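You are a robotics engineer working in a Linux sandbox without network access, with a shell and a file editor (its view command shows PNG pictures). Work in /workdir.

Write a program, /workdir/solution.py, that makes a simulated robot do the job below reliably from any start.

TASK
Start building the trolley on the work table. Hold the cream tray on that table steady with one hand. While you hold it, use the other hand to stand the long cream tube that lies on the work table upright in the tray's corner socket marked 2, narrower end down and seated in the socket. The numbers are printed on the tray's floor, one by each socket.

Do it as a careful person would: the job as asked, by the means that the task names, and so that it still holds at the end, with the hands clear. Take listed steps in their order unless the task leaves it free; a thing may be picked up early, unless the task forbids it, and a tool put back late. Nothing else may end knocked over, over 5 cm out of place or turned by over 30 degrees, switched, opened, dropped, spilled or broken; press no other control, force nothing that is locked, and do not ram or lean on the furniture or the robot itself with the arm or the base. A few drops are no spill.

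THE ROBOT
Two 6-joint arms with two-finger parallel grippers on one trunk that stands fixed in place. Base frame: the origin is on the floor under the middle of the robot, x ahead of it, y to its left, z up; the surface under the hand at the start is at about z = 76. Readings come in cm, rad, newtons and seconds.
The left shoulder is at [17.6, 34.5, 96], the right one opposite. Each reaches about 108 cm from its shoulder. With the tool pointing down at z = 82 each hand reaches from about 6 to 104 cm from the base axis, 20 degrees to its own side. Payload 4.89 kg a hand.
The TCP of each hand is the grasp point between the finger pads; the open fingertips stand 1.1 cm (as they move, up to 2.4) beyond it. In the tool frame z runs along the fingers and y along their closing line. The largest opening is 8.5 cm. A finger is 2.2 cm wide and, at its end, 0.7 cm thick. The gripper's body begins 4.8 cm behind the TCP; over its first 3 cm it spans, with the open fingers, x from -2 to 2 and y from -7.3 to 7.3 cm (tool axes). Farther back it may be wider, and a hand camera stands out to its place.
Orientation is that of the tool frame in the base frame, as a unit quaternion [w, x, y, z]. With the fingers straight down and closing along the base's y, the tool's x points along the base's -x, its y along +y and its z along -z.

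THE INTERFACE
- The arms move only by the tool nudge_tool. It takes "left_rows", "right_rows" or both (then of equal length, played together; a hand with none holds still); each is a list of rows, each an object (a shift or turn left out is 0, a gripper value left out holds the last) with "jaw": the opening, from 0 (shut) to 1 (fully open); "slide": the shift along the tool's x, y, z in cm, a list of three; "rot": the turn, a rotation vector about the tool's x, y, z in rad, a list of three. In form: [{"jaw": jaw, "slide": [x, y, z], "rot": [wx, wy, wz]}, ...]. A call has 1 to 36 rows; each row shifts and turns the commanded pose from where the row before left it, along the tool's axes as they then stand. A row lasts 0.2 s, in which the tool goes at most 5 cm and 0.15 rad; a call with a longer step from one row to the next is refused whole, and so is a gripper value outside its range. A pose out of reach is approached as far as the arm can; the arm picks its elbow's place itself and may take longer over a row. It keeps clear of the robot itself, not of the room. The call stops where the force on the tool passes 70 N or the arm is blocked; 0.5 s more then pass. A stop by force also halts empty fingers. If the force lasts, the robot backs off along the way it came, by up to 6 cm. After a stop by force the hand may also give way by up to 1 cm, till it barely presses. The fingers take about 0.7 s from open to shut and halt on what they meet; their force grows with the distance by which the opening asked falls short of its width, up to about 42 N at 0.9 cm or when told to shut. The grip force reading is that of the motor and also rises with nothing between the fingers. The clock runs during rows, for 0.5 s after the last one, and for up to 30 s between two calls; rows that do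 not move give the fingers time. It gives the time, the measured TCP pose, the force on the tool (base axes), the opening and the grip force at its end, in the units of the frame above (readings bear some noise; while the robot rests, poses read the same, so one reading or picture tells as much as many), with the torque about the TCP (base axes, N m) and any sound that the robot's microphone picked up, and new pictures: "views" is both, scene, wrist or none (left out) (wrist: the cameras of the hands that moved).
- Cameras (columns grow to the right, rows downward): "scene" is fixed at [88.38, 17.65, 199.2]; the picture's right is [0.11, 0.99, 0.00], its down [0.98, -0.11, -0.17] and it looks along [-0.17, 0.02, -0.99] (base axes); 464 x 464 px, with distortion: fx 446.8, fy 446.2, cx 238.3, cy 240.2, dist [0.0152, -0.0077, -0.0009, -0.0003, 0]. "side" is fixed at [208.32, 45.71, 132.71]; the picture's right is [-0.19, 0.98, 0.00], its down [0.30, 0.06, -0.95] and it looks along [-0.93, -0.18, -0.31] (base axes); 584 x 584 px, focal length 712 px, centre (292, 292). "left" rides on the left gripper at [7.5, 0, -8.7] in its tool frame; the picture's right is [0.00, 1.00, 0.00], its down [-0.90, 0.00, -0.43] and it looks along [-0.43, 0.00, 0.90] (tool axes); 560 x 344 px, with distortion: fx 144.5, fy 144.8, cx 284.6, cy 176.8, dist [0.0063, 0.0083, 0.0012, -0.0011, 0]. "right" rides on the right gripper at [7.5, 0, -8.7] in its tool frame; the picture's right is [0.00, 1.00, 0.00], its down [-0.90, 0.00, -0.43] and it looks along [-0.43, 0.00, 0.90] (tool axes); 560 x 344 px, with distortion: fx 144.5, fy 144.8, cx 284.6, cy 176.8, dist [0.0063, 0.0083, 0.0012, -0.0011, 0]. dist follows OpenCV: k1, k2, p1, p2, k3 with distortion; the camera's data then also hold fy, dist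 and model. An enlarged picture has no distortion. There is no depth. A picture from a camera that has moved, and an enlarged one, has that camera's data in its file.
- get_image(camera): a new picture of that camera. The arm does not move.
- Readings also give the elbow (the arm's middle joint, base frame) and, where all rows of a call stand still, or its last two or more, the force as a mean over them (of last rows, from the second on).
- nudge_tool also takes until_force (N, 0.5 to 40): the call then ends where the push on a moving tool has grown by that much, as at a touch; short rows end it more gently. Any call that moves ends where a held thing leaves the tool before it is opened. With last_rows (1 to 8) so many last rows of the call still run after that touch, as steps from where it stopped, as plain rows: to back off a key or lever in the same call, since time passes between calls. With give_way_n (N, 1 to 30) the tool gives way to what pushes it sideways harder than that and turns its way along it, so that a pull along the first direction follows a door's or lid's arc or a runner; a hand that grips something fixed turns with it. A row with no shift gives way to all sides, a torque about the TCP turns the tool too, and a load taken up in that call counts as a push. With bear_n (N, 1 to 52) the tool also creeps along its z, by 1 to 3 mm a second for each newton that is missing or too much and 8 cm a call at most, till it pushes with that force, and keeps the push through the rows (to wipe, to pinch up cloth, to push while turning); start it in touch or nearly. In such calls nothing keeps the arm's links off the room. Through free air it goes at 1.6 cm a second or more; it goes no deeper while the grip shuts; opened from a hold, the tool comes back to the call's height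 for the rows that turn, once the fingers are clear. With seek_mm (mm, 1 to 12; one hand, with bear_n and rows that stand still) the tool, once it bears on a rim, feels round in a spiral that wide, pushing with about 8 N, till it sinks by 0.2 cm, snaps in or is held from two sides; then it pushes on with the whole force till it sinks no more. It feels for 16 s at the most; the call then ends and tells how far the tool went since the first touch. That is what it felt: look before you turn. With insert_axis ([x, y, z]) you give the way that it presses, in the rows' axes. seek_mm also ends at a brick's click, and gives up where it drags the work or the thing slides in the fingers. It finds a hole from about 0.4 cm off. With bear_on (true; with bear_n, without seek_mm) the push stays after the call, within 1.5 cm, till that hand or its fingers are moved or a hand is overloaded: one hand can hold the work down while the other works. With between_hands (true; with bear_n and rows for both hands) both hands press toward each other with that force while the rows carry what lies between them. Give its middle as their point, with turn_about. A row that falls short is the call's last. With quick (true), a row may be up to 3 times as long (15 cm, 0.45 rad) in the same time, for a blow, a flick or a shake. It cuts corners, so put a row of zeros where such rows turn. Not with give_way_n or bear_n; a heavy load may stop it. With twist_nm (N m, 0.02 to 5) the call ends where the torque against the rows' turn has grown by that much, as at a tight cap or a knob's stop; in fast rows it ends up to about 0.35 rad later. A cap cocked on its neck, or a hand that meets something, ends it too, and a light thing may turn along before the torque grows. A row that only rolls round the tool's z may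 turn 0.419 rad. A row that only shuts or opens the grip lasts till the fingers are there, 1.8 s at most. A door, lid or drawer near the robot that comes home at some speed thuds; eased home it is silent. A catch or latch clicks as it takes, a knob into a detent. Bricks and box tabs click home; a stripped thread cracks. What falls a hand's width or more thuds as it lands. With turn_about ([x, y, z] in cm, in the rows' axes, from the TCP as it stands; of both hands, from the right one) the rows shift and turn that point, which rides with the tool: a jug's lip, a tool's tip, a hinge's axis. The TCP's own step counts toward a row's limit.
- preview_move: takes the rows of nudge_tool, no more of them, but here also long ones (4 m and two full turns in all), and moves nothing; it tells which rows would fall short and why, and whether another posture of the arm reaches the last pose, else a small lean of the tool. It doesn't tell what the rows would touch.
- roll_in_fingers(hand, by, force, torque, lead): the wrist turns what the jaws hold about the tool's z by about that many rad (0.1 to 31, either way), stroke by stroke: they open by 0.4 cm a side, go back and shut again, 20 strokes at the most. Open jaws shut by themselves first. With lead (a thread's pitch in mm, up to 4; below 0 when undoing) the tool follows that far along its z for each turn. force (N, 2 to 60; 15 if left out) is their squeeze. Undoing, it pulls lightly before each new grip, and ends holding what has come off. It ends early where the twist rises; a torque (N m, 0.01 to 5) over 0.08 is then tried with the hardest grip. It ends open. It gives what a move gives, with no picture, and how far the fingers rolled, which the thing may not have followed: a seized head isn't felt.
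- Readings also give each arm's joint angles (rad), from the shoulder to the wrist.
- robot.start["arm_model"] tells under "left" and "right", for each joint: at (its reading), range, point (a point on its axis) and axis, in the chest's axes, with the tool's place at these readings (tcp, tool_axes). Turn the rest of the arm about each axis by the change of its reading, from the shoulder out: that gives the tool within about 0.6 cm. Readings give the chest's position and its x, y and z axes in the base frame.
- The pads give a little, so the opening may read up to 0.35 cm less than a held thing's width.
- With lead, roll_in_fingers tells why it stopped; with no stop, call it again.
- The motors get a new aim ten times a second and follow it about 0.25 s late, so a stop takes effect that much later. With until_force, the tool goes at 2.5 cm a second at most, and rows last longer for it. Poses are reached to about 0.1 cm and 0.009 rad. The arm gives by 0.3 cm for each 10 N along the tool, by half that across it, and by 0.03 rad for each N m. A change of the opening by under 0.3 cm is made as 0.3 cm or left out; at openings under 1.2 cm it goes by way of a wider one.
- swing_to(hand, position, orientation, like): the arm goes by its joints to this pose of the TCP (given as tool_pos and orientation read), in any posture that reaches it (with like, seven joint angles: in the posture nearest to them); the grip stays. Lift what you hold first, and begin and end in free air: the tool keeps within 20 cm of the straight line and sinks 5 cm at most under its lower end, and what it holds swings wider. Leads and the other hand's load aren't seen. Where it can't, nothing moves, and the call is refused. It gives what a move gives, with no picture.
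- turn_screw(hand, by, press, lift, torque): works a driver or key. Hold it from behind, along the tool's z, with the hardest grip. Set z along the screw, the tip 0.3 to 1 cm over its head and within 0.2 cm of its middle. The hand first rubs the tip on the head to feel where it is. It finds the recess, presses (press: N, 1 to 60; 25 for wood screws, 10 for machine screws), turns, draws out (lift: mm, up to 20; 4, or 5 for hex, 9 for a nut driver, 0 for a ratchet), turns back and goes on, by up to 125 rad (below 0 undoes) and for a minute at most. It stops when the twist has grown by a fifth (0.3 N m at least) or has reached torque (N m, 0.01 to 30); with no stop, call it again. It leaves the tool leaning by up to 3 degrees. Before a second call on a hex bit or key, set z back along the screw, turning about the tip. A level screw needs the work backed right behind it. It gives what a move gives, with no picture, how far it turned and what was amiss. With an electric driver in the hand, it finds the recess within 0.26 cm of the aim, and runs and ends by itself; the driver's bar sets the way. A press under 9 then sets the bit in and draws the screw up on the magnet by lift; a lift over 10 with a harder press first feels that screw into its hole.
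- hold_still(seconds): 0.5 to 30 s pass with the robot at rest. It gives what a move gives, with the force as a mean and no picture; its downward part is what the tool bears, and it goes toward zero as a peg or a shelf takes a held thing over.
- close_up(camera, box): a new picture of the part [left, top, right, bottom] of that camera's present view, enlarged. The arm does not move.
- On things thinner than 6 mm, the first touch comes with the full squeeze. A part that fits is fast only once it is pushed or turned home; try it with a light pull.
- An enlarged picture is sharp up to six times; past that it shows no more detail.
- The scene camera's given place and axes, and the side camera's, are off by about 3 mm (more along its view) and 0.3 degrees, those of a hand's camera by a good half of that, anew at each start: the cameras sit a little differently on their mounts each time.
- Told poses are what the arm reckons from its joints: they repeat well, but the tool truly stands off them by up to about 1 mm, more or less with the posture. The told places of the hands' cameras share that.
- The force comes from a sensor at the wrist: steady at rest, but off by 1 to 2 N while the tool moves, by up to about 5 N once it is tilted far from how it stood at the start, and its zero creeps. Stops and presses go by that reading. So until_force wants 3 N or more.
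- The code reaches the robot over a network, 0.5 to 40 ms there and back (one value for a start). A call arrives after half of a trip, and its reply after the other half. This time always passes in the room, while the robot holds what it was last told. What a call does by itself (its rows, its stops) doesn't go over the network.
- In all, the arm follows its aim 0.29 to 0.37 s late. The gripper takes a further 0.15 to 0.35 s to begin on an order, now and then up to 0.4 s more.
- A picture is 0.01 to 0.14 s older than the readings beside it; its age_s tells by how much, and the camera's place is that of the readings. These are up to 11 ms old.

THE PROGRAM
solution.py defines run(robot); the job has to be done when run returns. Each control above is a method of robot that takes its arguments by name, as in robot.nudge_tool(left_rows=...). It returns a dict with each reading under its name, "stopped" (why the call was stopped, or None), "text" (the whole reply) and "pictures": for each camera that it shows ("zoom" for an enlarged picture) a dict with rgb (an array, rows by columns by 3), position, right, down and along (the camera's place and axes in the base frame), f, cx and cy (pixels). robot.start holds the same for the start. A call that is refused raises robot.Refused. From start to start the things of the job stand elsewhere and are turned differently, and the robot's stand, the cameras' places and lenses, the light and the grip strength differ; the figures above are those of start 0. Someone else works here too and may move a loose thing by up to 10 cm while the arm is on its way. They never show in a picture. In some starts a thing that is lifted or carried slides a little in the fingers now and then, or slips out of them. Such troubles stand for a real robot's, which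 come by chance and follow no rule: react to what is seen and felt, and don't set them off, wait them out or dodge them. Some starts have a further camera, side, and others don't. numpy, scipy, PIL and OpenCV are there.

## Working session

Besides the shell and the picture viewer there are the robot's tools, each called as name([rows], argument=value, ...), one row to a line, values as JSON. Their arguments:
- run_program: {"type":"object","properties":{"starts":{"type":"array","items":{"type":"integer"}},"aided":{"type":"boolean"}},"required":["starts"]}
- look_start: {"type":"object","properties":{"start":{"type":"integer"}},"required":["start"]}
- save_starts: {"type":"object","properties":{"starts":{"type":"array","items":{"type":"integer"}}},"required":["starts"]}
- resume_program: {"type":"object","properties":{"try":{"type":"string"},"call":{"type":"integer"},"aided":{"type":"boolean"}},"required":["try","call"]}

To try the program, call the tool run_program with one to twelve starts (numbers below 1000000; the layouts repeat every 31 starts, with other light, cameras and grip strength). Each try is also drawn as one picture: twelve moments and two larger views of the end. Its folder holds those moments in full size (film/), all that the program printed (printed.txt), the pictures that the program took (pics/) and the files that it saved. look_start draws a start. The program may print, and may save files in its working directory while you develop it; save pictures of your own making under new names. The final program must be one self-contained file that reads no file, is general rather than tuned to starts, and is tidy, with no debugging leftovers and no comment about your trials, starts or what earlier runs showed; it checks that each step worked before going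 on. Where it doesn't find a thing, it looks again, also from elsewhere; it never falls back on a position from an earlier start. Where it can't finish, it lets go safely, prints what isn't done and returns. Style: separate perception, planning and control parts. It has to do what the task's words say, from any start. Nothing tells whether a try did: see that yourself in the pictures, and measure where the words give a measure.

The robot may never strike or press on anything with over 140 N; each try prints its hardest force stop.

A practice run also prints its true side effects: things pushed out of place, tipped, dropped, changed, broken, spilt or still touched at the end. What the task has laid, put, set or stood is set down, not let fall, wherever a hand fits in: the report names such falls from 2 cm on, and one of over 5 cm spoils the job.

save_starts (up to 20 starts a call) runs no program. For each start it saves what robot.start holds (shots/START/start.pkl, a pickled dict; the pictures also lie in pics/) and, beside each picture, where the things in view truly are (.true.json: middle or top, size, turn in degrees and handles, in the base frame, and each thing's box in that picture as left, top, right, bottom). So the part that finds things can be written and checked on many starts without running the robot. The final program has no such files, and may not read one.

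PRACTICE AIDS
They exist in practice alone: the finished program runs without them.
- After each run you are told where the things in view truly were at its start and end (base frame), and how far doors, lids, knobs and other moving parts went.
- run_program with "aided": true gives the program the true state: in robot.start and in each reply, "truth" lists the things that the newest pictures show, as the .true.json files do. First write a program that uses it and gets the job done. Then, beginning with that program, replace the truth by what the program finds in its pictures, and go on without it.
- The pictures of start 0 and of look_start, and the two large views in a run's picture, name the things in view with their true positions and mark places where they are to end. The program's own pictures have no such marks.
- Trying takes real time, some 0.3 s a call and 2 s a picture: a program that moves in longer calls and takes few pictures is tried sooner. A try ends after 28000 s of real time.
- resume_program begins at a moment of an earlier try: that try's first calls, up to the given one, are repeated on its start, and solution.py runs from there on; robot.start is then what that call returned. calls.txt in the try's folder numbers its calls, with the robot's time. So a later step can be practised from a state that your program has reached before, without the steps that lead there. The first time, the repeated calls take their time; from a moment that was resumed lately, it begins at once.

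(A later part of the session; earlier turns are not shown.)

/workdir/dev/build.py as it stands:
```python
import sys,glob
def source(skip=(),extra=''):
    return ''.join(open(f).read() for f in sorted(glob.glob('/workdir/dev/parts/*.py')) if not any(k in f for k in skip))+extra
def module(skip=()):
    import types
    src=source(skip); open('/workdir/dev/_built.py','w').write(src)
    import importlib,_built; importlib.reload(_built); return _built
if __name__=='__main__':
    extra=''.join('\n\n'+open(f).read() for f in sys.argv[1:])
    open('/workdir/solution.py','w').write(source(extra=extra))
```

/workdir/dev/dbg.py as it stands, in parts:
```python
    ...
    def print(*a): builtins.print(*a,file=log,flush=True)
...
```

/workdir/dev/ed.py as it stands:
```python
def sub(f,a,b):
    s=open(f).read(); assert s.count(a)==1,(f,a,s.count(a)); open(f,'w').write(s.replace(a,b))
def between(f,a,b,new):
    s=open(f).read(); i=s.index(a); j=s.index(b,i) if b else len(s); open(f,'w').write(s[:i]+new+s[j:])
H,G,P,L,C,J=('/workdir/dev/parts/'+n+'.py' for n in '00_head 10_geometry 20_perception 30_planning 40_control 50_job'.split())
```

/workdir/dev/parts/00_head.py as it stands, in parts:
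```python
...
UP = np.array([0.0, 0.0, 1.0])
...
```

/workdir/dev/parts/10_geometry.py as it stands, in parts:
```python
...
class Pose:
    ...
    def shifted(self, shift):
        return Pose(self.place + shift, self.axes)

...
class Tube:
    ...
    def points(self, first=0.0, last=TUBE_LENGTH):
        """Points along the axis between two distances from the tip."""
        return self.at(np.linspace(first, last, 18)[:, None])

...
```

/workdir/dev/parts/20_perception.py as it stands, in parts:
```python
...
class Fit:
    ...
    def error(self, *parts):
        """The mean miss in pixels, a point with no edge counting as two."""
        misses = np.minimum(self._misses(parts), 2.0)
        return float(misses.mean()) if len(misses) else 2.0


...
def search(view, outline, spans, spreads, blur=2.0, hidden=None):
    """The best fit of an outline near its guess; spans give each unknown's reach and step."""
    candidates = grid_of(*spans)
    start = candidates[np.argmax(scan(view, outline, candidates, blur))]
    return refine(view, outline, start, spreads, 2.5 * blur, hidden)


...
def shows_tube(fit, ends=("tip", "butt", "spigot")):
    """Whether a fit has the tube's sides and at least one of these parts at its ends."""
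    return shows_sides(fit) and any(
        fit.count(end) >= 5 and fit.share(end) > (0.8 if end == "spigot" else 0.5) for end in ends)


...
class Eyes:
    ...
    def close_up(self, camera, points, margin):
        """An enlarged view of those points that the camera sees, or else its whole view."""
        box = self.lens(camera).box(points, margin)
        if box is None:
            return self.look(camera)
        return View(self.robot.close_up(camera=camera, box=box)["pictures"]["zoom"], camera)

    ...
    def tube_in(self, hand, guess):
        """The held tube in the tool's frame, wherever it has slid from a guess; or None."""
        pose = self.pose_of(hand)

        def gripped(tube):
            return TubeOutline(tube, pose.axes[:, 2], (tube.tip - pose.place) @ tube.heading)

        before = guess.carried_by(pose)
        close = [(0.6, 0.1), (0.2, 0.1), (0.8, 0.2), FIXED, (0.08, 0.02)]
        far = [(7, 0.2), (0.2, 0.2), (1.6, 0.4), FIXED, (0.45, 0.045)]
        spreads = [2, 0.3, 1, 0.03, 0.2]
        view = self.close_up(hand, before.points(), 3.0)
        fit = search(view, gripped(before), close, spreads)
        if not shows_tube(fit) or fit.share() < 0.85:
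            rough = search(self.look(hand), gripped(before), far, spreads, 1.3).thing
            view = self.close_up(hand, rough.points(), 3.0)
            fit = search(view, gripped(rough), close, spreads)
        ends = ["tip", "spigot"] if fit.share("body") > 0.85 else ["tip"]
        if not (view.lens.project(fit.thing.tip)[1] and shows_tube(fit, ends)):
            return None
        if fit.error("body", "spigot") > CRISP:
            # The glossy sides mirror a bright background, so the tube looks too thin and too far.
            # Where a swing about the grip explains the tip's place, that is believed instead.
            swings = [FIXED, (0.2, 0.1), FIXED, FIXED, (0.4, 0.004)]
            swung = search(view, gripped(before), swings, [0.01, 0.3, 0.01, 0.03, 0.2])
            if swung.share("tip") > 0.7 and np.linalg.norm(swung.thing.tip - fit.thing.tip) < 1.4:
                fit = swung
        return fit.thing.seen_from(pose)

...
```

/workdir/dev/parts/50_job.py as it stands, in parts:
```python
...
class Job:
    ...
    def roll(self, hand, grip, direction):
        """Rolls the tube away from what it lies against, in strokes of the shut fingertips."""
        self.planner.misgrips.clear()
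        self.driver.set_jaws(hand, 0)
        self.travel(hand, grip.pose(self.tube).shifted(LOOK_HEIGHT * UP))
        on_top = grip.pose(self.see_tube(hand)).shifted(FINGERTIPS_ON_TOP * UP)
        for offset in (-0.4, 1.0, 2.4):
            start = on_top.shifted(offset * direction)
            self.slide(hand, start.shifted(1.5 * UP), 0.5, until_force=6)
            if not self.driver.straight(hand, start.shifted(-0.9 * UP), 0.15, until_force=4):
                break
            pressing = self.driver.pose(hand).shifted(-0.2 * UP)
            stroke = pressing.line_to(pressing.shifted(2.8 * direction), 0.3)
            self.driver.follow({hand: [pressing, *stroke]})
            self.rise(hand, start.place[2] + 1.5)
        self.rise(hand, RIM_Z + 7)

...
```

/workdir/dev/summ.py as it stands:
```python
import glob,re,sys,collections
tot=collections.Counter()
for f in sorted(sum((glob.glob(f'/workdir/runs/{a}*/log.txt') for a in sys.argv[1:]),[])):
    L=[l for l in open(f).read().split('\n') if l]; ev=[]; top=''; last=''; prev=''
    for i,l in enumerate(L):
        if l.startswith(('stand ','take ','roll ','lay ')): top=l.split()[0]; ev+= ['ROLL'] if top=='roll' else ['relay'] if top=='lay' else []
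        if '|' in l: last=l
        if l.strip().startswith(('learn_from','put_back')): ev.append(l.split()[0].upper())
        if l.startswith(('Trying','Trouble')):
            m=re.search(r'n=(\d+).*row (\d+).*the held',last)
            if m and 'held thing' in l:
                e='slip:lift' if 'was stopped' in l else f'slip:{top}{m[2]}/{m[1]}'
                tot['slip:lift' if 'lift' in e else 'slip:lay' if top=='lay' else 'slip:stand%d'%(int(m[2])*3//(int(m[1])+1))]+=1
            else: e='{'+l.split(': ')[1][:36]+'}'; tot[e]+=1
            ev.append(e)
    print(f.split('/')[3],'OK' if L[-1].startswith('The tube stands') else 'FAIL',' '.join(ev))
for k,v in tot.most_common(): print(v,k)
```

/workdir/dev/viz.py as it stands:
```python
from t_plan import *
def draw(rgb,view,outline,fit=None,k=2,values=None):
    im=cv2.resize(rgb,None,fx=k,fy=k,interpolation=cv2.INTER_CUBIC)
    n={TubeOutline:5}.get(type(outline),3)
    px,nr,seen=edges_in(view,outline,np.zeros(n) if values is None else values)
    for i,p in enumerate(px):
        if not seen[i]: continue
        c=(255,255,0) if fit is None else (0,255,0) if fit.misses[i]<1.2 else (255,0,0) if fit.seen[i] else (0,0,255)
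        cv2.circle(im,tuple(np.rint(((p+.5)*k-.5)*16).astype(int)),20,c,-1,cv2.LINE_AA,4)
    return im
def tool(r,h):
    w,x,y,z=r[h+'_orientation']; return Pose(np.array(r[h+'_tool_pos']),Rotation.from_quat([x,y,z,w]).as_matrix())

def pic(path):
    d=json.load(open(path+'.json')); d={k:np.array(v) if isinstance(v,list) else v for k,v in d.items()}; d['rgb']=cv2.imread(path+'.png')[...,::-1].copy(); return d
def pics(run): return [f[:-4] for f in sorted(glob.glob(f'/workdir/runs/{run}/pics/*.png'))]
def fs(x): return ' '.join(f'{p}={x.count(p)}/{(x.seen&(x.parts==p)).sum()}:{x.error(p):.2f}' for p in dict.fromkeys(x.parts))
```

View /workdir/runs/030_start3107/film.png

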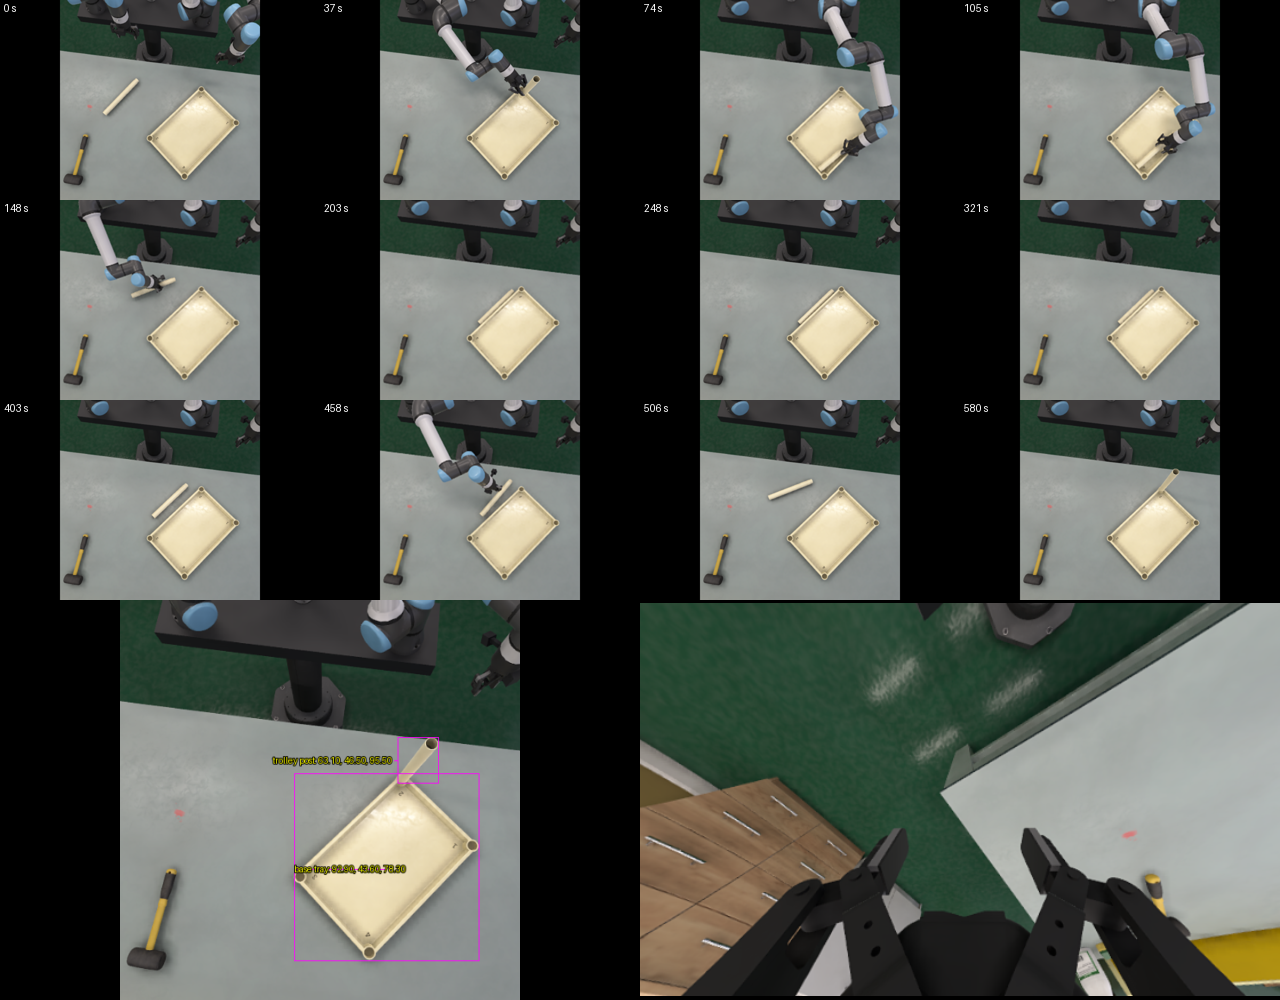

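```bash
cd /workdir/dev; grep -n -B3 "tube_under -> Tube(\[64.07" ../runs/030_start3107/log.txt | cut -c1-200; grep -A14 "tube_under -> Tube(\[64.07" ../runs/030_start3107/log.txt | cut -c1-150; python - <<'E'
from viz import *
ps=pics('030_start3107'); print(len(ps),[p.split('/')[-1] for p in ps[:12]])
ims=[cv2.imread(ps[i]+'.png') for i in (6,7,8,9)]
ims=[cv2.resize(i,None,fx=420/i.shape[0],fy=420/i.shape[0]) for i in ims]
W=max(ims[0].shape[1]+ims[1].shape[1],ims[2].shape[1]+ims[3].shape[1])
row=lambda a,b: np.pad(np.hstack([a,b]),((0,0),(0,W-a.shape[1]-b.shape[1]),(0,0)))
cv2.imwrite('/workdir/dev/o_3107.png',np.vstack([row(*ims[:2]),row(*ims[2:])]))
E
```

```text
195-  | t=188.9 left n=19 [77.27, 30.48, 87.56] F=[0.6, -0.2, 1.1] w=0.0 g=24.3 
196-    # pic 37 left f=342
197-    refine -> Fit(Tube([64.07 41.2  79.35],[-0.78   0.624  0.034]) body=40/40:0.28 spigot=0/0:2.00 collar=12/12:0.25 tip=0/0:2.00 butt=10/11:0.23)
198:  tube_under -> Tube([64.07 41.2  79.35],[-0.78   0.624  0.034])
  tube_under -> Tube([64.07 41.2  79.35],[-0.78   0.624  0.034])
  | t=191.3 left n=6 [77.63, 30.93, 84.7] F=[0.9, -0.6, 0.0] w=0.0 g=24.9 
  | t=195.3 left n=17 [77.63, 30.93, 82.18] F=[0.9, -0.5, 0.4] w=0.0 g=24.2 
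  | t=196.8 left n=4 [77.63, 30.93, 87.54] F=[0.5, -0.2, -0.6] w=0.0 g=25.1 
withdraw 
  | t=198.6 left n=3 [77.63, 30.92, 87.55] F=[0.8, -0.2, -0.1] w=5.02 g=0.0 
  | t=203.1 left n=19 [41.44, 61.87, 108.18] F=[0.4, -0.9, 0.0] w=5.02 g=0.0 
survey 
  # pic 38 scene f=380
    # pic 39 scene f=763
    refine -> Fit(Tray([93.37 43.27],51.0,s=[123.19  40.38]) ring=79/80:0.66 wall=128/128:0.56)
  find_tray -> Tray([93.37 43.27],51.0,s=[63.56 46.15])
    # pic 40 scene f=1519
    refine -> Fit(Tube([64.48 40.57 77.4 ],[-0.785  0.62  -0.002]) body=66/88:0.63 spigot=12/12:0.15 collar=6/12:1.06 tip=11/11:0.11 butt=10/11:0.53)
    refine -> Fit(Tube([64.46 40.57 77.34],[-0.785  0.62   0.   ]) body=66/88:0.63 spigot=12/12:0.15 collar=6/12:1.06 tip=11/11:0.09 butt=9/11:0.48)
115 ['000_left', '000_right', '000_scene', '000_side', '004_scene', '005_zoom', '006_zoom', '010_zoom', '012_zoom', '015_zoom', '018_zoom', '021_zoom']
```

View /workdir/dev/o_3107.png

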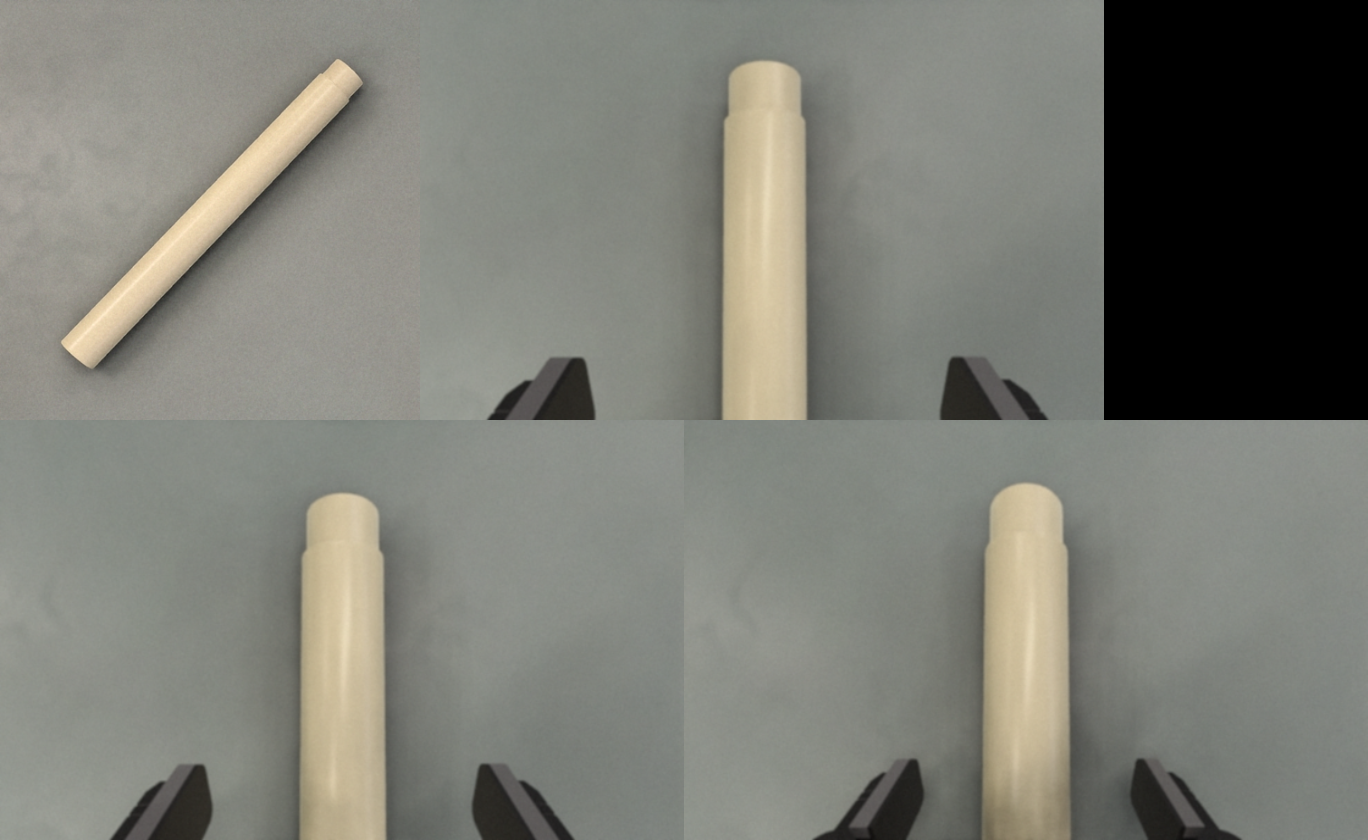

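```bash
cd /workdir/dev; python - <<'E'
from viz import *
ps=pics('030_start3107')
ims=[cv2.imread(ps[i+3]+'.png') for i in (8,9,10,37)]
ims=[cv2.resize(i,None,fx=420/i.shape[0],fy=420/i.shape[0]) for i in ims]
W=max(ims[0].shape[1]+ims[1].shape[1],ims[2].shape[1]+ims[3].shape[1])
row=lambda a,b: np.pad(np.hstack([a,b]),((0,0),(0,W-a.shape[1]-b.shape[1]),(0,0)))
cv2.imwrite('/workdir/dev/o_3107.png',np.vstack([row(*ims[:2]),row(*ims[2:])]))
E
```

```text
(no output)
```

View /workdir/dev/o_3107.png

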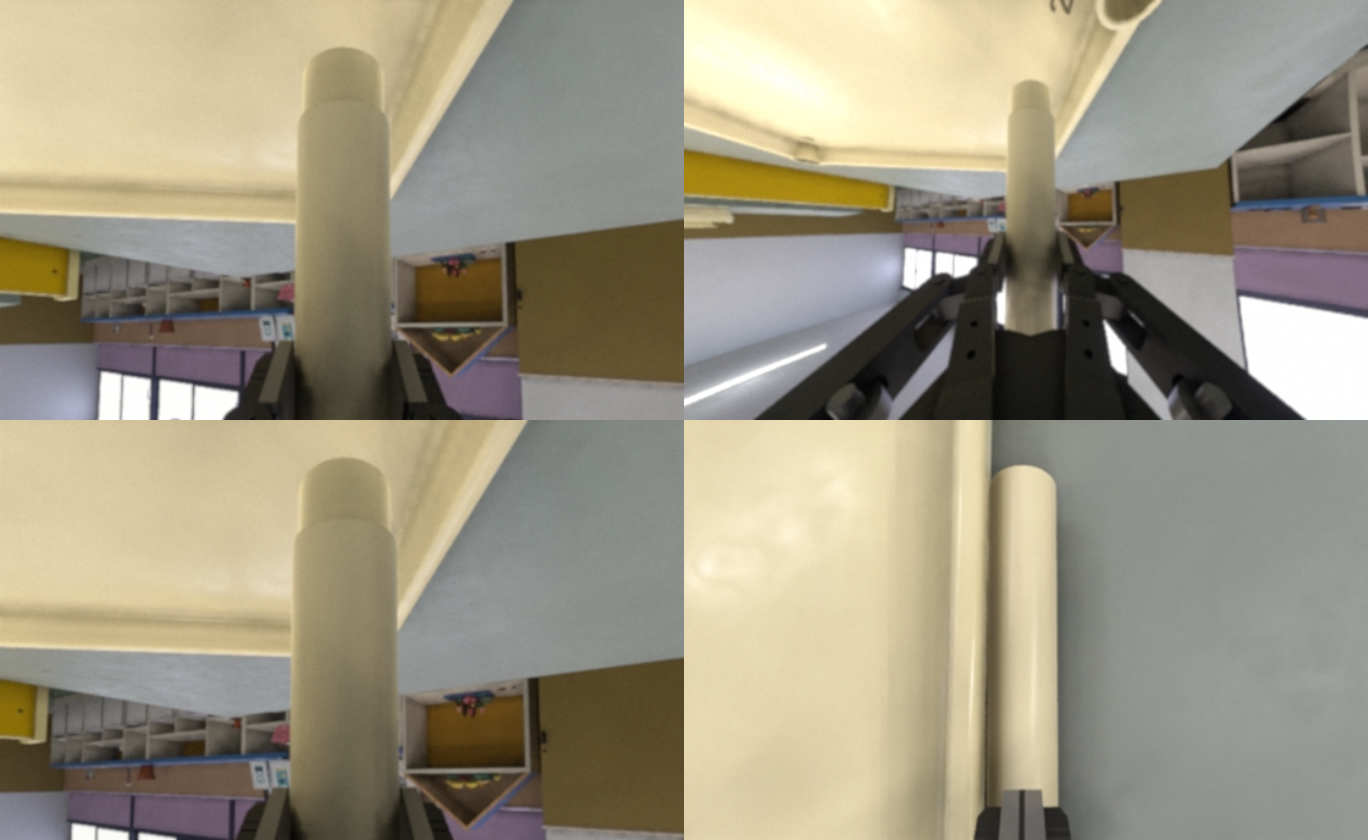

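```bash
cd /workdir/dev; python - <<'E'
import glob,re
n=0
for f in sorted(glob.glob('/workdir/runs/02[0-59]_*/log.txt')+glob.glob('/workdir/runs/03*/log.txt')):
    L=open(f).read().split('\n')
    for i,l in enumerate(L):
        if 'tube_in ->' in l:
            n+=1
            j=i
            while 'measure_held' not in L[j]: j-=1
            fits=[x for x in L[j:i] if 'refine' in x]
            if any('f=14' in x for x in L[j:i]):
                def e(x):
                    m=re.findall(r'(\w+)=(\d+)/(\d+):([\d.]+)',x); N=sum(int(a[2]) for a in m)
                    return f'{sum(int(a[2])*float(a[3]) for a in m)/N:.2f} '+' '.join(f'{a[0][0]}{a[1]}/{a[2]}' for a in m if int(a[2]))+' '+re.search(r'Tube\((\[[^\]]*\])',x)[1]
                print(f.split('/')[3][4:],'|',e(fits[0]),'|',e(fits[2]),'|',l.split('->')[1][:25])
print(n)
E
```

```text
start111 | 0.31 b24/24 s9/12 t2/2 [99.42 40.22 85.38] | 0.19 b24/24 s12/12 t11/11 [99.34 40.22 85.01] |  Tube([11.48  0.15  4.26]
start128 | 1.18 b8/25 s8/8 [100.46  38.92  83.34] | 0.93 b17/30 s12/12 t0/4 [101.03  38.87  81.8 ] |  None
start132 | 0.50 b20/24 s8/12 t10/11 [70.33 43.79 87.47] | 0.48 b24/24 s6/12 t10/11 [70.31 43.79 87.43] |  Tube([9.77 0.15 7.07],[0
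start132 | 1.28 b13/26 s1/12 [88.55 61.05 83.36] | 0.69 b19/26 s12/12 t1/2 [85.81 60.28 83.33] |  Tube([12.34  0.17  3.6 ]
start132 | 0.21 b26/26 [89.63 65.67 84.5 ] | 0.44 b24/24 s0/3 [89.83 65.78 85.46] |  None
start145 | 0.55 b23/24 s7/12 t9/11 [63.75 16.96 87.51] | 0.48 b23/24 s10/12 t10/11 [63.89 16.97 87.66] |  Tube([ 9.86 -0.04  7.11]
start5 | 1.17 b10/22 s11/12 t2/11 [86.6   3.45 84.74] | 0.78 b28/36 s6/12 t3/4 [88.24  2.74 79.98] |  None
start3107 | 0.57 b21/24 s6/12 t11/11 [70.27 46.33 84.14] | 0.72 b18/26 s12/12 t8/11 [70.49 46.56 83.98] |  None
258
```

```bash
cd /workdir/dev; python - <<'E'
from ed import *
sub(P,'''            view = self.close_up(hand, rough.points(), 3.0)
            fit = search(view, gripped(rough), close, spreads)
''','''            new_view = self.close_up(hand, rough.points(), 3.0)
            new_fit = search(new_view, gripped(rough), close, spreads)
            if not shows_tube(fit) or new_fit.error() < fit.error():
                view, fit = new_view, new_fit
''')
sub(J,'start.shifted(-0.9 * UP)','start.shifted(-2.2 * UP)')
E
python build.py dbg.py; grep -n "def roll(self, hand" -A18 parts/50_job.py
```

```text
171:    def roll(self, hand, grip, direction):
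172-        """Rolls the tube away from what it lies against, in strokes of the shut fingertips."""
173-        self.planner.misgrips.clear()
174-        self.driver.set_jaws(hand, 0)
175-        self.travel(hand, grip.pose(self.tube).shifted(LOOK_HEIGHT * UP))
176-        on_top = grip.pose(self.see_tube(hand)).shifted(FINGERTIPS_ON_TOP * UP)
177-        for offset in (-0.4, 1.0, 2.4):
178-            start = on_top.shifted(offset * direction)
179-            self.slide(hand, start.shifted(1.5 * UP), 0.5, until_force=6)
180-            if not self.driver.straight(hand, start.shifted(-2.2 * UP), 0.15, until_force=4):
181-                break
182-            pressing = self.driver.pose(hand).shifted(-0.2 * UP)
183-            stroke = pressing.line_to(pressing.shifted(2.8 * direction), 0.3)
184-            self.driver.follow({hand: [pressing, *stroke]})
185-            self.rise(hand, start.place[2] + 1.5)
186-        self.rise(hand, RIM_Z + 7)
187-
188-    def lift_clear(self):
189-        """Lifts the held tube until all of it is above the tray's rim."""
```

run_program(starts=[3107,107,111,132], aided=true)

```text
start 3107: the program ran to its end; ended at 181 s after 92 calls; force stops 0; side effects: none; picture: runs/031_start3107/film.png
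truly, at the start (base frame, cm): base tray middle [92.9, 43.5, 78.3], turned -129.0 degrees; trolley post middle [75.2, -10.1, 77.7], turned -124.0 degrees; base tray socket number 2 top [63.1, 46.4, 78.5], turned -129.0 degrees
truly, at the end (base frame, cm): base tray middle [92.9, 43.6, 78.3], turned -129.0 degrees; trolley post middle [63.1, 46.6, 95.5], turned 120.0 degrees; base tray socket number 2 top [63.1, 46.6, 78.5], turned -129.0 degrees

start 107: the program ran to its end; ended at 239 s after 125 calls; force stops 0; side effects: none; picture: runs/031_start107/film.png
truly, at the start (base frame, cm): base tray middle [65.9, 18.8, 78.3], turned 76.0 degrees; trolley post middle [50.2, -30.1, 77.7], turned -124.0 degrees; base tray socket number 2 top [94.1, 28.8, 78.5], turned 76.0 degrees
truly, at the end (base frame, cm): base tray middle [65.6, 18.6, 78.3], turned 77.0 degrees; trolley post middle [93.7, 28.9, 95.5], turned 166.0 degrees; base tray socket number 2 top [93.7, 28.9, 78.5], turned 77.0 degrees

start 111: the program ran to its end; ended at 285 s after 148 calls; force stops 0; side effects: none; picture: runs/031_start111/film.png
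truly, at the start (base frame, cm): base tray middle [84.2, 24.4, 78.3], turned 100.0 degrees; trolley post middle [80.2, -20.1, 77.7], turned -124.0 degrees; base tray socket number 2 top [105.9, 45.1, 78.5], turned 100.0 degrees
truly, at the end (base frame, cm): base tray middle [84.1, 24.4, 78.3], turned 100.0 degrees; trolley post middle [105.8, 45.0, 95.5], turned -92.0 degrees; base tray socket number 2 top [105.8, 45.0, 78.5], turned 100.0 degrees

start 132: the program ran to its end; ended at 152 s after 66 calls; force stops 0; side effects: none; picture: runs/031_start132/film.png
truly, at the start (base frame, cm): base tray middle [80.5, 39.8, 78.3], turned 122.0 degrees; trolley post middle [80.2, -15.1, 77.7], turned -124.0 degrees; base tray socket number 2 top [92.8, 67.1, 78.5], turned 122.0 degrees
truly, at the end (base frame, cm): base tray middle [80.5, 39.7, 78.3], turned 122.0 degrees; trolley post middle [92.8, 67.1, 95.5], turned 50.0 degrees; base tray socket number 2 top [92.8, 67.1, 78.5], turned 122.0 degrees
```

```bash
cd /workdir/dev; python summ.py 031
```

```text
031_start107 OK slip:lift {the tube is no longer where it was s} slip:stand21/22 ROLL slip:stand7/16
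031_start111 OK {the tube is no longer where it was s} slip:lift slip:lift relay slip:lay9/9 slip:stand8/16 relay slip:lay10/10 LEARN_FROM_RIM
031_start132 OK {the tube is no longer where it was s} relay
031_start3107 OK slip:stand7/25 relay slip:lay6/6 slip:lift LEARN_FROM_RIM
4 slip:lift
3 {the tube is no longer where it was s}
3 slip:lay
2 slip:stand1
1 slip:stand2
1 slip:stand0
```

run_program(starts=[201,202,203,204,205,206,207,208,209,210,211,212])

```text
start 201: the program ran to its end; ended at 216 s after 106 calls; force stops 0; side effects: none; picture: runs/032_start201/film.png
truly, at the start (base frame, cm): base tray middle [63.5, 16.4, 78.3], turned 100.0 degrees; trolley post middle [50.2, -30.1, 77.7], turned -124.0 degrees; base tray socket number 2 top [85.3, 37.0, 78.5], turned 100.0 degrees
truly, at the end (base frame, cm): base tray middle [63.5, 16.2, 78.3], turned 100.0 degrees; trolley post middle [85.2, 36.8, 95.5], turned -5.0 degrees; base tray socket number 2 top [85.2, 36.8, 78.5], turned 100.0 degrees

start 202: the program ran to its end; ended at 83 s after 42 calls; force stops 0; side effects: none; picture: runs/032_start202/film.png
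truly, at the start (base frame, cm): base tray middle [72.5, 27.2, 78.3], turned 14.0 degrees; trolley post middle [50.2, -20.1, 77.7], turned -124.0 degrees; base tray socket number 2 top [94.7, 7.1, 78.5], turned 14.0 degrees
truly, at the end (base frame, cm): base tray middle [72.4, 27.4, 78.3], turned 14.0 degrees; trolley post middle [94.6, 7.3, 95.5], turned 13.0 degrees; base tray socket number 2 top [94.6, 7.3, 78.5], turned 14.0 degrees

start 203: the program ran to its end; ended at 148 s after 76 calls; force stops 0; side effects: none; picture: runs/032_start203/film.png
truly, at the start (base frame, cm): base tray middle [78.5, 46.1, 78.3], turned 33.0 degrees; trolley post middle [75.2, -10.1, 77.7], turned -124.0 degrees; base tray socket number 2 top [105.9, 34.0, 78.5], turned 33.0 degrees
truly, at the end (base frame, cm): base tray middle [78.4, 46.0, 78.3], turned 33.0 degrees; trolley post middle [105.8, 33.9, 95.5], turned -35.0 degrees; base tray socket number 2 top [105.8, 33.9, 78.5], turned 33.0 degrees

start 204: the program ran to its end; ended at 134 s after 57 calls; force stops 0; side effects: none; picture: runs/032_start204/film.png
truly, at the start (base frame, cm): base tray middle [84.2, 24.4, 78.3], turned 100.0 degrees; trolley post middle [80.2, -20.1, 77.7], turned -124.0 degrees; base tray socket number 2 top [105.9, 45.1, 78.5], turned 100.0 degrees
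truly, at the end (base frame, cm): base tray middle [84.0, 24.4, 78.3], turned 100.0 degrees; trolley post middle [105.7, 45.0, 95.5], turned -1.0 degrees; base tray socket number 2 top [105.7, 45.0, 78.5], turned 100.0 degrees

start 205: the program ran to its end; ended at 135 s after 60 calls; force stops 0; side effects: none; picture: runs/032_start205/film.png
truly, at the start (base frame, cm): base tray middle [94.5, 38.7, 78.3], turned 153.0 degrees; trolley post middle [80.2, -15.1, 77.7], turned -124.0 degrees; base tray socket number 2 top [91.0, 68.4, 78.5], turned 153.0 degrees
truly, at the end (base frame, cm): base tray middle [94.3, 38.7, 78.3], turned 153.0 degrees; trolley post middle [90.9, 68.5, 95.5], turned 1.0 degrees; base tray socket number 2 top [90.9, 68.5, 78.5], turned 153.0 degrees

start 206: the program ran to its end; ended at 102 s after 50 calls; force stops 0; side effects: none; picture: runs/032_start206/film.png
truly, at the start (base frame, cm): base tray middle [87.9, 31.5, 78.3], turned -40.0 degrees; trolley post middle [80.2, -15.1, 77.7], turned -124.0 degrees; base tray socket number 2 top [84.6, 1.7, 78.5], turned -40.0 degrees
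truly, at the end (base frame, cm): base tray middle [87.7, 31.5, 78.3], turned -40.0 degrees; trolley post middle [84.2, 1.7, 95.5], turned 171.0 degrees; base tray socket number 2 top [84.2, 1.7, 78.5], turned -40.0 degrees

start 207: the program ran to its end; ended at 106 s after 50 calls; force stops 0; side effects: none; picture: runs/032_start207/film.png
truly, at the start (base frame, cm): base tray middle [73.8, 10.7, 78.3], turned 77.0 degrees; trolley post middle [50.2, -30.1, 77.7], turned -124.0 degrees; base tray socket number 2 top [101.9, 21.0, 78.5], turned 77.0 degrees
truly, at the end (base frame, cm): base tray middle [73.7, 10.4, 78.3], turned 77.0 degrees; trolley post middle [101.8, 20.8, 95.5], turned 44.0 degrees; base tray socket number 2 top [101.8, 20.8, 78.5], turned 77.0 degrees

start 208: the program ran to its end; ended at 129 s after 59 calls; force stops 0; side effects: none; picture: runs/032_start208/film.png
truly, at the start (base frame, cm): base tray middle [87.6, 34.6, 78.3], turned 145.0 degrees; trolley post middle [75.2, -15.1, 77.7], turned -124.0 degrees; base tray socket number 2 top [88.4, 64.5, 78.5], turned 145.0 degrees
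truly, at the end (base frame, cm): base tray middle [87.5, 34.5, 78.3], turned 145.0 degrees; trolley post middle [88.1, 64.4, 95.5], turned 24.0 degrees; base tray socket number 2 top [88.1, 64.4, 78.5], turned 145.0 degrees

start 209: the program ran to its end; ended at 109 s after 53 calls; force stops 0; side effects: none; picture: runs/032_start209/film.png
truly, at the start (base frame, cm): base tray middle [84.4, 26.1, 78.3], turned 3.0 degrees; trolley post middle [75.2, -20.1, 77.7], turned -124.0 degrees; base tray socket number 2 top [102.0, 1.9, 78.5], turned 3.0 degrees
truly, at the end (base frame, cm): base tray middle [84.2, 26.1, 78.3], turned 3.0 degrees; trolley post middle [101.9, 1.9, 95.5], turned 86.0 degrees; base tray socket number 2 top [101.9, 1.9, 78.5], turned 3.0 degrees

start 210: the program ran to its end; ended at 152 s after 68 calls; force stops 0; side effects: none; picture: runs/032_start210/film.png
truly, at the start (base frame, cm): base tray middle [84.3, 30.2, 78.3], turned 18.0 degrees; trolley post middle [75.2, -15.1, 77.7], turned -124.0 degrees; base tray socket number 2 top [107.8, 11.6, 78.5], turned 18.0 degrees
truly, at the end (base frame, cm): base tray middle [84.2, 30.0, 78.3], turned 18.0 degrees; trolley post middle [107.5, 11.3, 95.5], turned -178.0 degrees; base tray socket number 2 top [107.5, 11.3, 78.5], turned 18.0 degrees

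start 211: the program ran to its end; ended at 105 s after 50 calls; force stops 0; side effects: none; picture: runs/032_start211/film.png
truly, at the start (base frame, cm): base tray middle [69.3, 21.5, 78.3], turned 111.0 degrees; trolley post middle [50.2, -30.1, 77.7], turned -124.0 degrees; base tray socket number 2 top [86.6, 45.9, 78.5], turned 111.0 degrees
truly, at the end (base frame, cm): base tray middle [69.2, 21.5, 78.3], turned 111.0 degrees; trolley post middle [86.6, 45.9, 95.5], turned 134.0 degrees; base tray socket number 2 top [86.6, 45.9, 78.5], turned 111.0 degrees

start 212: the program ran to its end; ended at 139 s after 71 calls; force stops 0; side effects: none; picture: runs/032_start212/film.png
truly, at the start (base frame, cm): base tray middle [83.3, 32.8, 78.3], turned -77.0 degrees; trolley post middle [70.2, -10.1, 77.7], turned -124.0 degrees; base tray socket number 2 top [62.6, 11.1, 78.5], turned -77.0 degrees
truly, at the end (base frame, cm): base tray middle [83.1, 33.0, 78.3], turned -77.0 degrees; trolley post middle [62.4, 11.5, 95.5], turned 59.0 degrees; base tray socket number 2 top [62.4, 11.5, 78.5], turned -77.0 degrees
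```

```bash
cd /workdir/dev; python summ.py 032
```

```text
032_start201 OK relay slip:lift slip:lift slip:lift
032_start202 OK 
032_start203 OK relay
032_start204 OK relay
032_start205 OK relay
032_start206 OK {the tube is no longer where it was s}
032_start207 OK {the tube is no longer where it was s}
032_start208 OK relay
032_start209 OK slip:lift
032_start210 OK {the tube is no longer where it was s} relay
032_start211 OK {the tube is no longer where it was s}
032_start212 OK {the tube is no longer where it was s} LEARN_FROM_RIM
5 {the tube is no longer where it was s}
4 slip:lift
```

```bash
cd /workdir/dev; cat t_mc.py; cat t_plan.py | head -30
```

```text
from viz import *
rng=np.random.default_rng(1)
class G2(Grip):
    pass
def skewed(tube,g,s):
    c=tube.at(g.from_tip); R=turn_matrix(s*UP); return Tube(c+R@(tube.tip-c),R@tube.heading)
def feas(P,tube,tray,ends,leans,skews,roll=False):
    for fe,lean,ct,jaws,s,h in itertools.product(ends,leans,(1,-1),(0.,) if roll else (8.5,5.),skews,HANDS):
        g=Grip(fe if ct>0 else 34-fe,np.radians(lean),ct,jaws)
        t=skewed(tube,g,s)
        if roll: t=Tube(t.tip+3.4*UP,t.heading)
        if P.grip_cost(h,g,t,tray) is not None: return True
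    return False
V={'now':((17,14,11,8),(30,42,20),(0,)),'+ends':((17,14,11,8,20,23,26),(30,42,20),(0,)),'+lean':((17,14,11,8),(30,42,20,0,-20),(0,)),'+both':((17,14,11,8,20,23,26),(30,42,20,0,-20),(0,)),
   '+skew':((17,14,11,8),(30,42,20),(0,.2,-.2)),'all':((17,14,11,8,20,23,26),(30,42,20,0,-20),(0,.2,-.2)),'all+55':((17,14,11,8,20,23,26,29),(30,42,55,20,0,-20),(0,.2,-.2))}
res={k:[] for k in V}; rolls={k:[] for k in V}; kinds=[]
for s in range(31):
    d=load(s); P=Planner(d); tray,tube0=true_things(truth(s))
    for k in range(14):
        if k%2:
            a=azimuth(tray.socket-np.array([17,0,0]))+rng.normal(0,0.8); base=tray.socket+6*unit(tray.middle-tray.socket)+rng.normal(0,3,3)
            t=lying_tube(base+level(a)*rng.uniform(8,19),a+np.pi+rng.normal(0,.15))
        else:
            t=lying_tube(tube0.middle+(tray.socket-tube0.middle)*rng.uniform(0,1)+rng.normal(0,9,3),rng.uniform(0,6.3))
        t=tray.resting(t); kinds.append(k%2); ok=feas(P,t,tray,*V['now'])
        for n,v in V.items():
            f=ok or (n!='now' and feas(P,t,tray,*v)); res[n].append(f); rolls[n].append(f or feas(P,t,tray,*v,roll=True))
        if not rolls['all+55'][-1]: print(s,k%2,t.middle.round(),t.heading.round(2))
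kinds=np.array(kinds)
for n in V: print(n,[(np.array(x[n])[kinds==k].mean().round(3)) for x in (res,rolls) for k in (0,1)])
import build,time; from common import *
S=build.module(); globals().update({k:v for k,v in vars(S).items() if not k.startswith('_')})
def true_things(t):
    tr=t['base tray']; tu=t['trolley post']
    return Tray(np.array([*tr['centre'][:2],RIM_Z]),np.radians(tr['yaw']),0), lying_tube(tu['centre'],np.radians(tu['yaw']-90))
if __name__=='__main__':
  for s in range(31):
    d=load(s); P=Planner(d); tray,tube=true_things(truth(s))
    if s==0:
        for h in HANDS:
            A=P.arms[h]; print(A.pose(A.park))
            for k in range(200):
                q=np.random.uniform(A.limits[:,0],A.limits[:,1]); p=A.pose(q); assert abs(np.linalg.det(p.axes)-1)<1e-6
            q=np.array([.3,.2,1.5,1.2,1.1,.7]); print(A.joints(A.pose(q)))
            q=np.array(d[h+'_joint angles'])[REAL_JOINTS]; print(A.pose(q))
    t0=time.time(); line=f'{s:2d}'
    for h in HANDS:
        r=P.roles(tray,h); g=P.grip_cost(h,STANDING_GRIP,tube,tray)
        line+=f' | {h} pick {g if g is None else round(g,2)} '
        if r:
            hp=r.hold.pose(tray); line+=f'cost {r.cost:.2f} facing {np.degrees(r.facing):.0f} hold {hp.place[:2].round()} z {r.hold.local.axes[:,2].round(2)}'
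            if g is None:
                free=lambda t: tray.distance_outside(np.array([t.at(k) for k in np.linspace(0,34,8)])).min()>9 and min(t.tip[0],t.at(34)[0])>tube.middle[0]-18
                rl=P.relay(tube,tray,h,free)
                line+=' relay '+(f'{rl[0]} {rl[1].from_tip} {rl[1].lean:.2f} {rl[1].camera_to} d={(rl[2].middle-tube.middle)[:2].round()} {np.degrees(azimuth(rl[2].heading)):.0f}' if rl else 'none')
    print(line,f'{time.time()-t0:.1f}s')
```

run_program(starts=[213,214,215,216,217,218,219,220,221,222,223,224])

```text
start 213: the program ran to its end; ended at 239 s after 127 calls; force stops 0; side effects: none; picture: runs/033_start213/film.png
truly, at the start (base frame, cm): base tray middle [89.9, 30.2, 78.3], turned -155.0 degrees; trolley post middle [80.2, -15.1, 77.7], turned -124.0 degrees; base tray socket number 2 top [64.4, 46.0, 78.5], turned -155.0 degrees
truly, at the end (base frame, cm): base tray middle [89.8, 30.4, 78.3], turned -155.0 degrees; trolley post middle [64.3, 46.2, 95.5], turned 46.0 degrees; base tray socket number 2 top [64.3, 46.2, 78.5], turned -155.0 degrees

start 214: the program ran to its end; ended at 91 s after 47 calls; force stops 0; side effects: none; picture: runs/033_start214/film.png
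truly, at the start (base frame, cm): base tray middle [90.1, 29.5, 78.3], turned -53.0 degrees; trolley post middle [75.2, -15.1, 77.7], turned -124.0 degrees; base tray socket number 2 top [79.9, 1.3, 78.5], turned -53.0 degrees
truly, at the end (base frame, cm): base tray middle [89.9, 29.6, 78.3], turned -54.0 degrees; trolley post middle [79.6, 1.5, 95.5], turned 22.0 degrees; base tray socket number 2 top [79.6, 1.5, 78.5], turned -54.0 degrees

start 215: the program ran to its end; ended at 337 s after 177 calls; force stops 0; side effects: none; picture: runs/033_start215/film.png
truly, at the start (base frame, cm): base tray middle [75.2, 5.1, 78.3], turned 89.0 degrees; trolley post middle [50.2, -30.1, 77.7], turned -124.0 degrees; base tray socket number 2 top [100.6, 21.0, 78.5], turned 89.0 degrees
truly, at the end (base frame, cm): base tray middle [75.2, 5.1, 78.3], turned 89.0 degrees; trolley post middle [100.6, 21.1, 95.5], turned -103.0 degrees; base tray socket number 2 top [100.6, 21.1, 78.5], turned 89.0 degrees

start 216: the program ran to its end; ended at 244 s after 115 calls; force stops 0; side effects: none; picture: runs/033_start216/film.png
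truly, at the start (base frame, cm): base tray middle [84.8, 27.1, 78.3], turned 135.0 degrees; trolley post middle [75.2, -20.1, 77.7], turned -124.0 degrees; base tray socket number 2 top [90.7, 56.5, 78.5], turned 135.0 degrees
truly, at the end (base frame, cm): base tray middle [84.8, 27.2, 78.3], turned 135.0 degrees; trolley post middle [90.7, 56.5, 95.5], turned -145.0 degrees; base tray socket number 2 top [90.7, 56.5, 78.5], turned 135.0 degrees

start 217: the program ran to its end; ended at 473 s after 224 calls; force stops 0; side effects: post on the floor; picture: runs/033_start217/film.png
truly, at the start (base frame, cm): base tray middle [93.0, 37.2, 78.3], turned -6.0 degrees; trolley post middle [70.2, -15.1, 77.7], turned -124.0 degrees; base tray socket number 2 top [106.8, 10.6, 78.5], turned -6.0 degrees
truly, at the end (base frame, cm): base tray middle [92.9, 37.1, 78.3], turned -6.0 degrees; trolley post middle [7.6, -127.1, 1.8], turned 83.0 degrees; base tray socket number 2 top [106.7, 10.5, 78.5], turned -6.0 degrees
Not done: the tube isn't seen standing in the socket.

start 218: the program ran to its end; ended at 128 s after 60 calls; force stops 0; side effects: none; picture: runs/033_start218/film.png
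truly, at the start (base frame, cm): base tray middle [80.2, 36.0, 78.3], turned 20.0 degrees; trolley post middle [75.2, -15.1, 77.7], turned -124.0 degrees; base tray socket number 2 top [104.4, 18.3, 78.5], turned 20.0 degrees
truly, at the end (base frame, cm): base tray middle [80.2, 36.0, 78.3], turned 20.0 degrees; trolley post middle [104.3, 18.3, 95.5], turned -60.0 degrees; base tray socket number 2 top [104.3, 18.3, 78.5], turned 20.0 degrees

start 219: the program ran to its end; ended at 237 s after 112 calls; force stops 0; side effects: none; picture: runs/033_start219/film.png
truly, at the start (base frame, cm): base tray middle [79.3, 32.5, 78.3], turned 163.0 degrees; trolley post middle [80.2, -20.1, 77.7], turned -124.0 degrees; base tray socket number 2 top [70.7, 61.2, 78.5], turned 163.0 degrees
truly, at the end (base frame, cm): base tray middle [79.3, 32.5, 78.3], turned 163.0 degrees; trolley post middle [70.6, 61.2, 95.5], turned 86.0 degrees; base tray socket number 2 top [70.6, 61.2, 78.5], turned 163.0 degrees

start 220: the program ran to its end; ended at 173 s after 81 calls; force stops 0; side effects: none; picture: runs/033_start220/film.png
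truly, at the start (base frame, cm): base tray middle [87.2, 34.8, 78.3], turned 159.0 degrees; trolley post middle [75.2, -10.1, 77.7], turned -124.0 degrees; base tray socket number 2 top [80.7, 64.0, 78.5], turned 159.0 degrees
truly, at the end (base frame, cm): base tray middle [87.0, 34.6, 78.3], turned 159.0 degrees; trolley post middle [80.4, 63.8, 95.5], turned -103.0 degrees; base tray socket number 2 top [80.4, 63.8, 78.5], turned 159.0 degrees

start 221: the program ran to its end; ended at 277 s after 138 calls; force stops 0; side effects: none; picture: runs/033_start221/film.png
truly, at the start (base frame, cm): base tray middle [79.9, 42.0, 78.3], turned 50.0 degrees; trolley post middle [70.2, -15.1, 77.7], turned -124.0 degrees; base tray socket number 2 top [109.6, 38.3, 78.5], turned 50.0 degrees
truly, at the end (base frame, cm): base tray middle [80.1, 41.8, 78.3], turned 49.0 degrees; trolley post middle [109.8, 38.0, 95.5], turned -102.0 degrees; base tray socket number 2 top [109.8, 38.0, 78.5], turned 49.0 degrees

start 222: the program ran to its end; ended at 97 s after 48 calls; force stops 0; side effects: none; picture: runs/033_start222/film.png
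truly, at the start (base frame, cm): base tray middle [75.4, 25.1, 78.3], turned -2.0 degrees; trolley post middle [60.2, -20.1, 77.7], turned -124.0 degrees; base tray socket number 2 top [91.2, -0.4, 78.5], turned -2.0 degrees
truly, at the end (base frame, cm): base tray middle [75.2, 25.1, 78.3], turned -2.0 degrees; trolley post middle [91.0, -0.4, 95.5], turned 20.0 degrees; base tray socket number 2 top [91.0, -0.4, 78.5], turned -2.0 degrees

start 223: the program ran to its end; ended at 131 s after 62 calls; force stops 0; side effects: none; picture: runs/033_start223/film.png
truly, at the start (base frame, cm): base tray middle [79.3, 36.5, 78.3], turned 41.0 degrees; trolley post middle [75.2, -15.1, 77.7], turned -124.0 degrees; base tray socket number 2 top [108.2, 28.6, 78.5], turned 41.0 degrees
truly, at the end (base frame, cm): base tray middle [79.2, 36.4, 78.3], turned 42.0 degrees; trolley post middle [108.2, 28.6, 95.5], turned -48.0 degrees; base tray socket number 2 top [108.2, 28.6, 78.5], turned 42.0 degrees

start 224: the program ran to its end; ended at 98 s after 46 calls; force stops 0; side effects: none; picture: runs/033_start224/film.png
truly, at the start (base frame, cm): base tray middle [92.9, 43.5, 78.3], turned -129.0 degrees; trolley post middle [75.2, -10.1, 77.7], turned -124.0 degrees; base tray socket number 2 top [63.1, 46.4, 78.5], turned -129.0 degrees
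truly, at the end (base frame, cm): base tray middle [92.8, 43.6, 78.3], turned -129.0 degrees; trolley post middle [62.9, 46.6, 95.5], turned -24.0 degrees; base tray socket number 2 top [62.9, 46.6, 78.5], turned -129.0 degrees
```

```bash
cd /workdir/dev; python summ.py 033
```

```text
033_start213 OK slip:lift slip:lift slip:lift slip:lift slip:lift LEARN_FROM_RIM
033_start214 OK LEARN_FROM_RIM
033_start215 OK slip:lift {the tube is no longer where it was s} slip:lift slip:stand20/20 slip:lift slip:lift slip:stand14/16 slip:stand5/5 slip:lift
033_start216 OK {the tube is no longer where it was s} slip:lift slip:lift relay slip:stand14/21
033_start217 FAIL relay slip:stand8/16 relay slip:stand7/15 {the left hand was stopped} slip:stand4/16 relay slip:lay10/15 {the tube wasn't found.} {the tube wasn't found.} {the tube wasn't found.}
033_start218 OK relay
033_start219 OK slip:lift relay slip:lay6/36 relay slip:lay17/27 relay LEARN_FROM_RIM
033_start220 OK {the tube is no longer where it was s} slip:lift slip:lift
033_start221 OK relay slip:stand9/18 slip:stand12/16 slip:stand7/16 relay
033_start222 OK {the tube is no longer where it was s}
033_start223 OK relay
033_start224 OK {the tube is no longer where it was s}
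15 slip:lift
5 {the tube is no longer where it was s}
5 slip:stand1
4 slip:stand2
3 slip:lay
3 {the tube wasn't found.}
1 {the left hand was stopped}
1 slip:stand0
```

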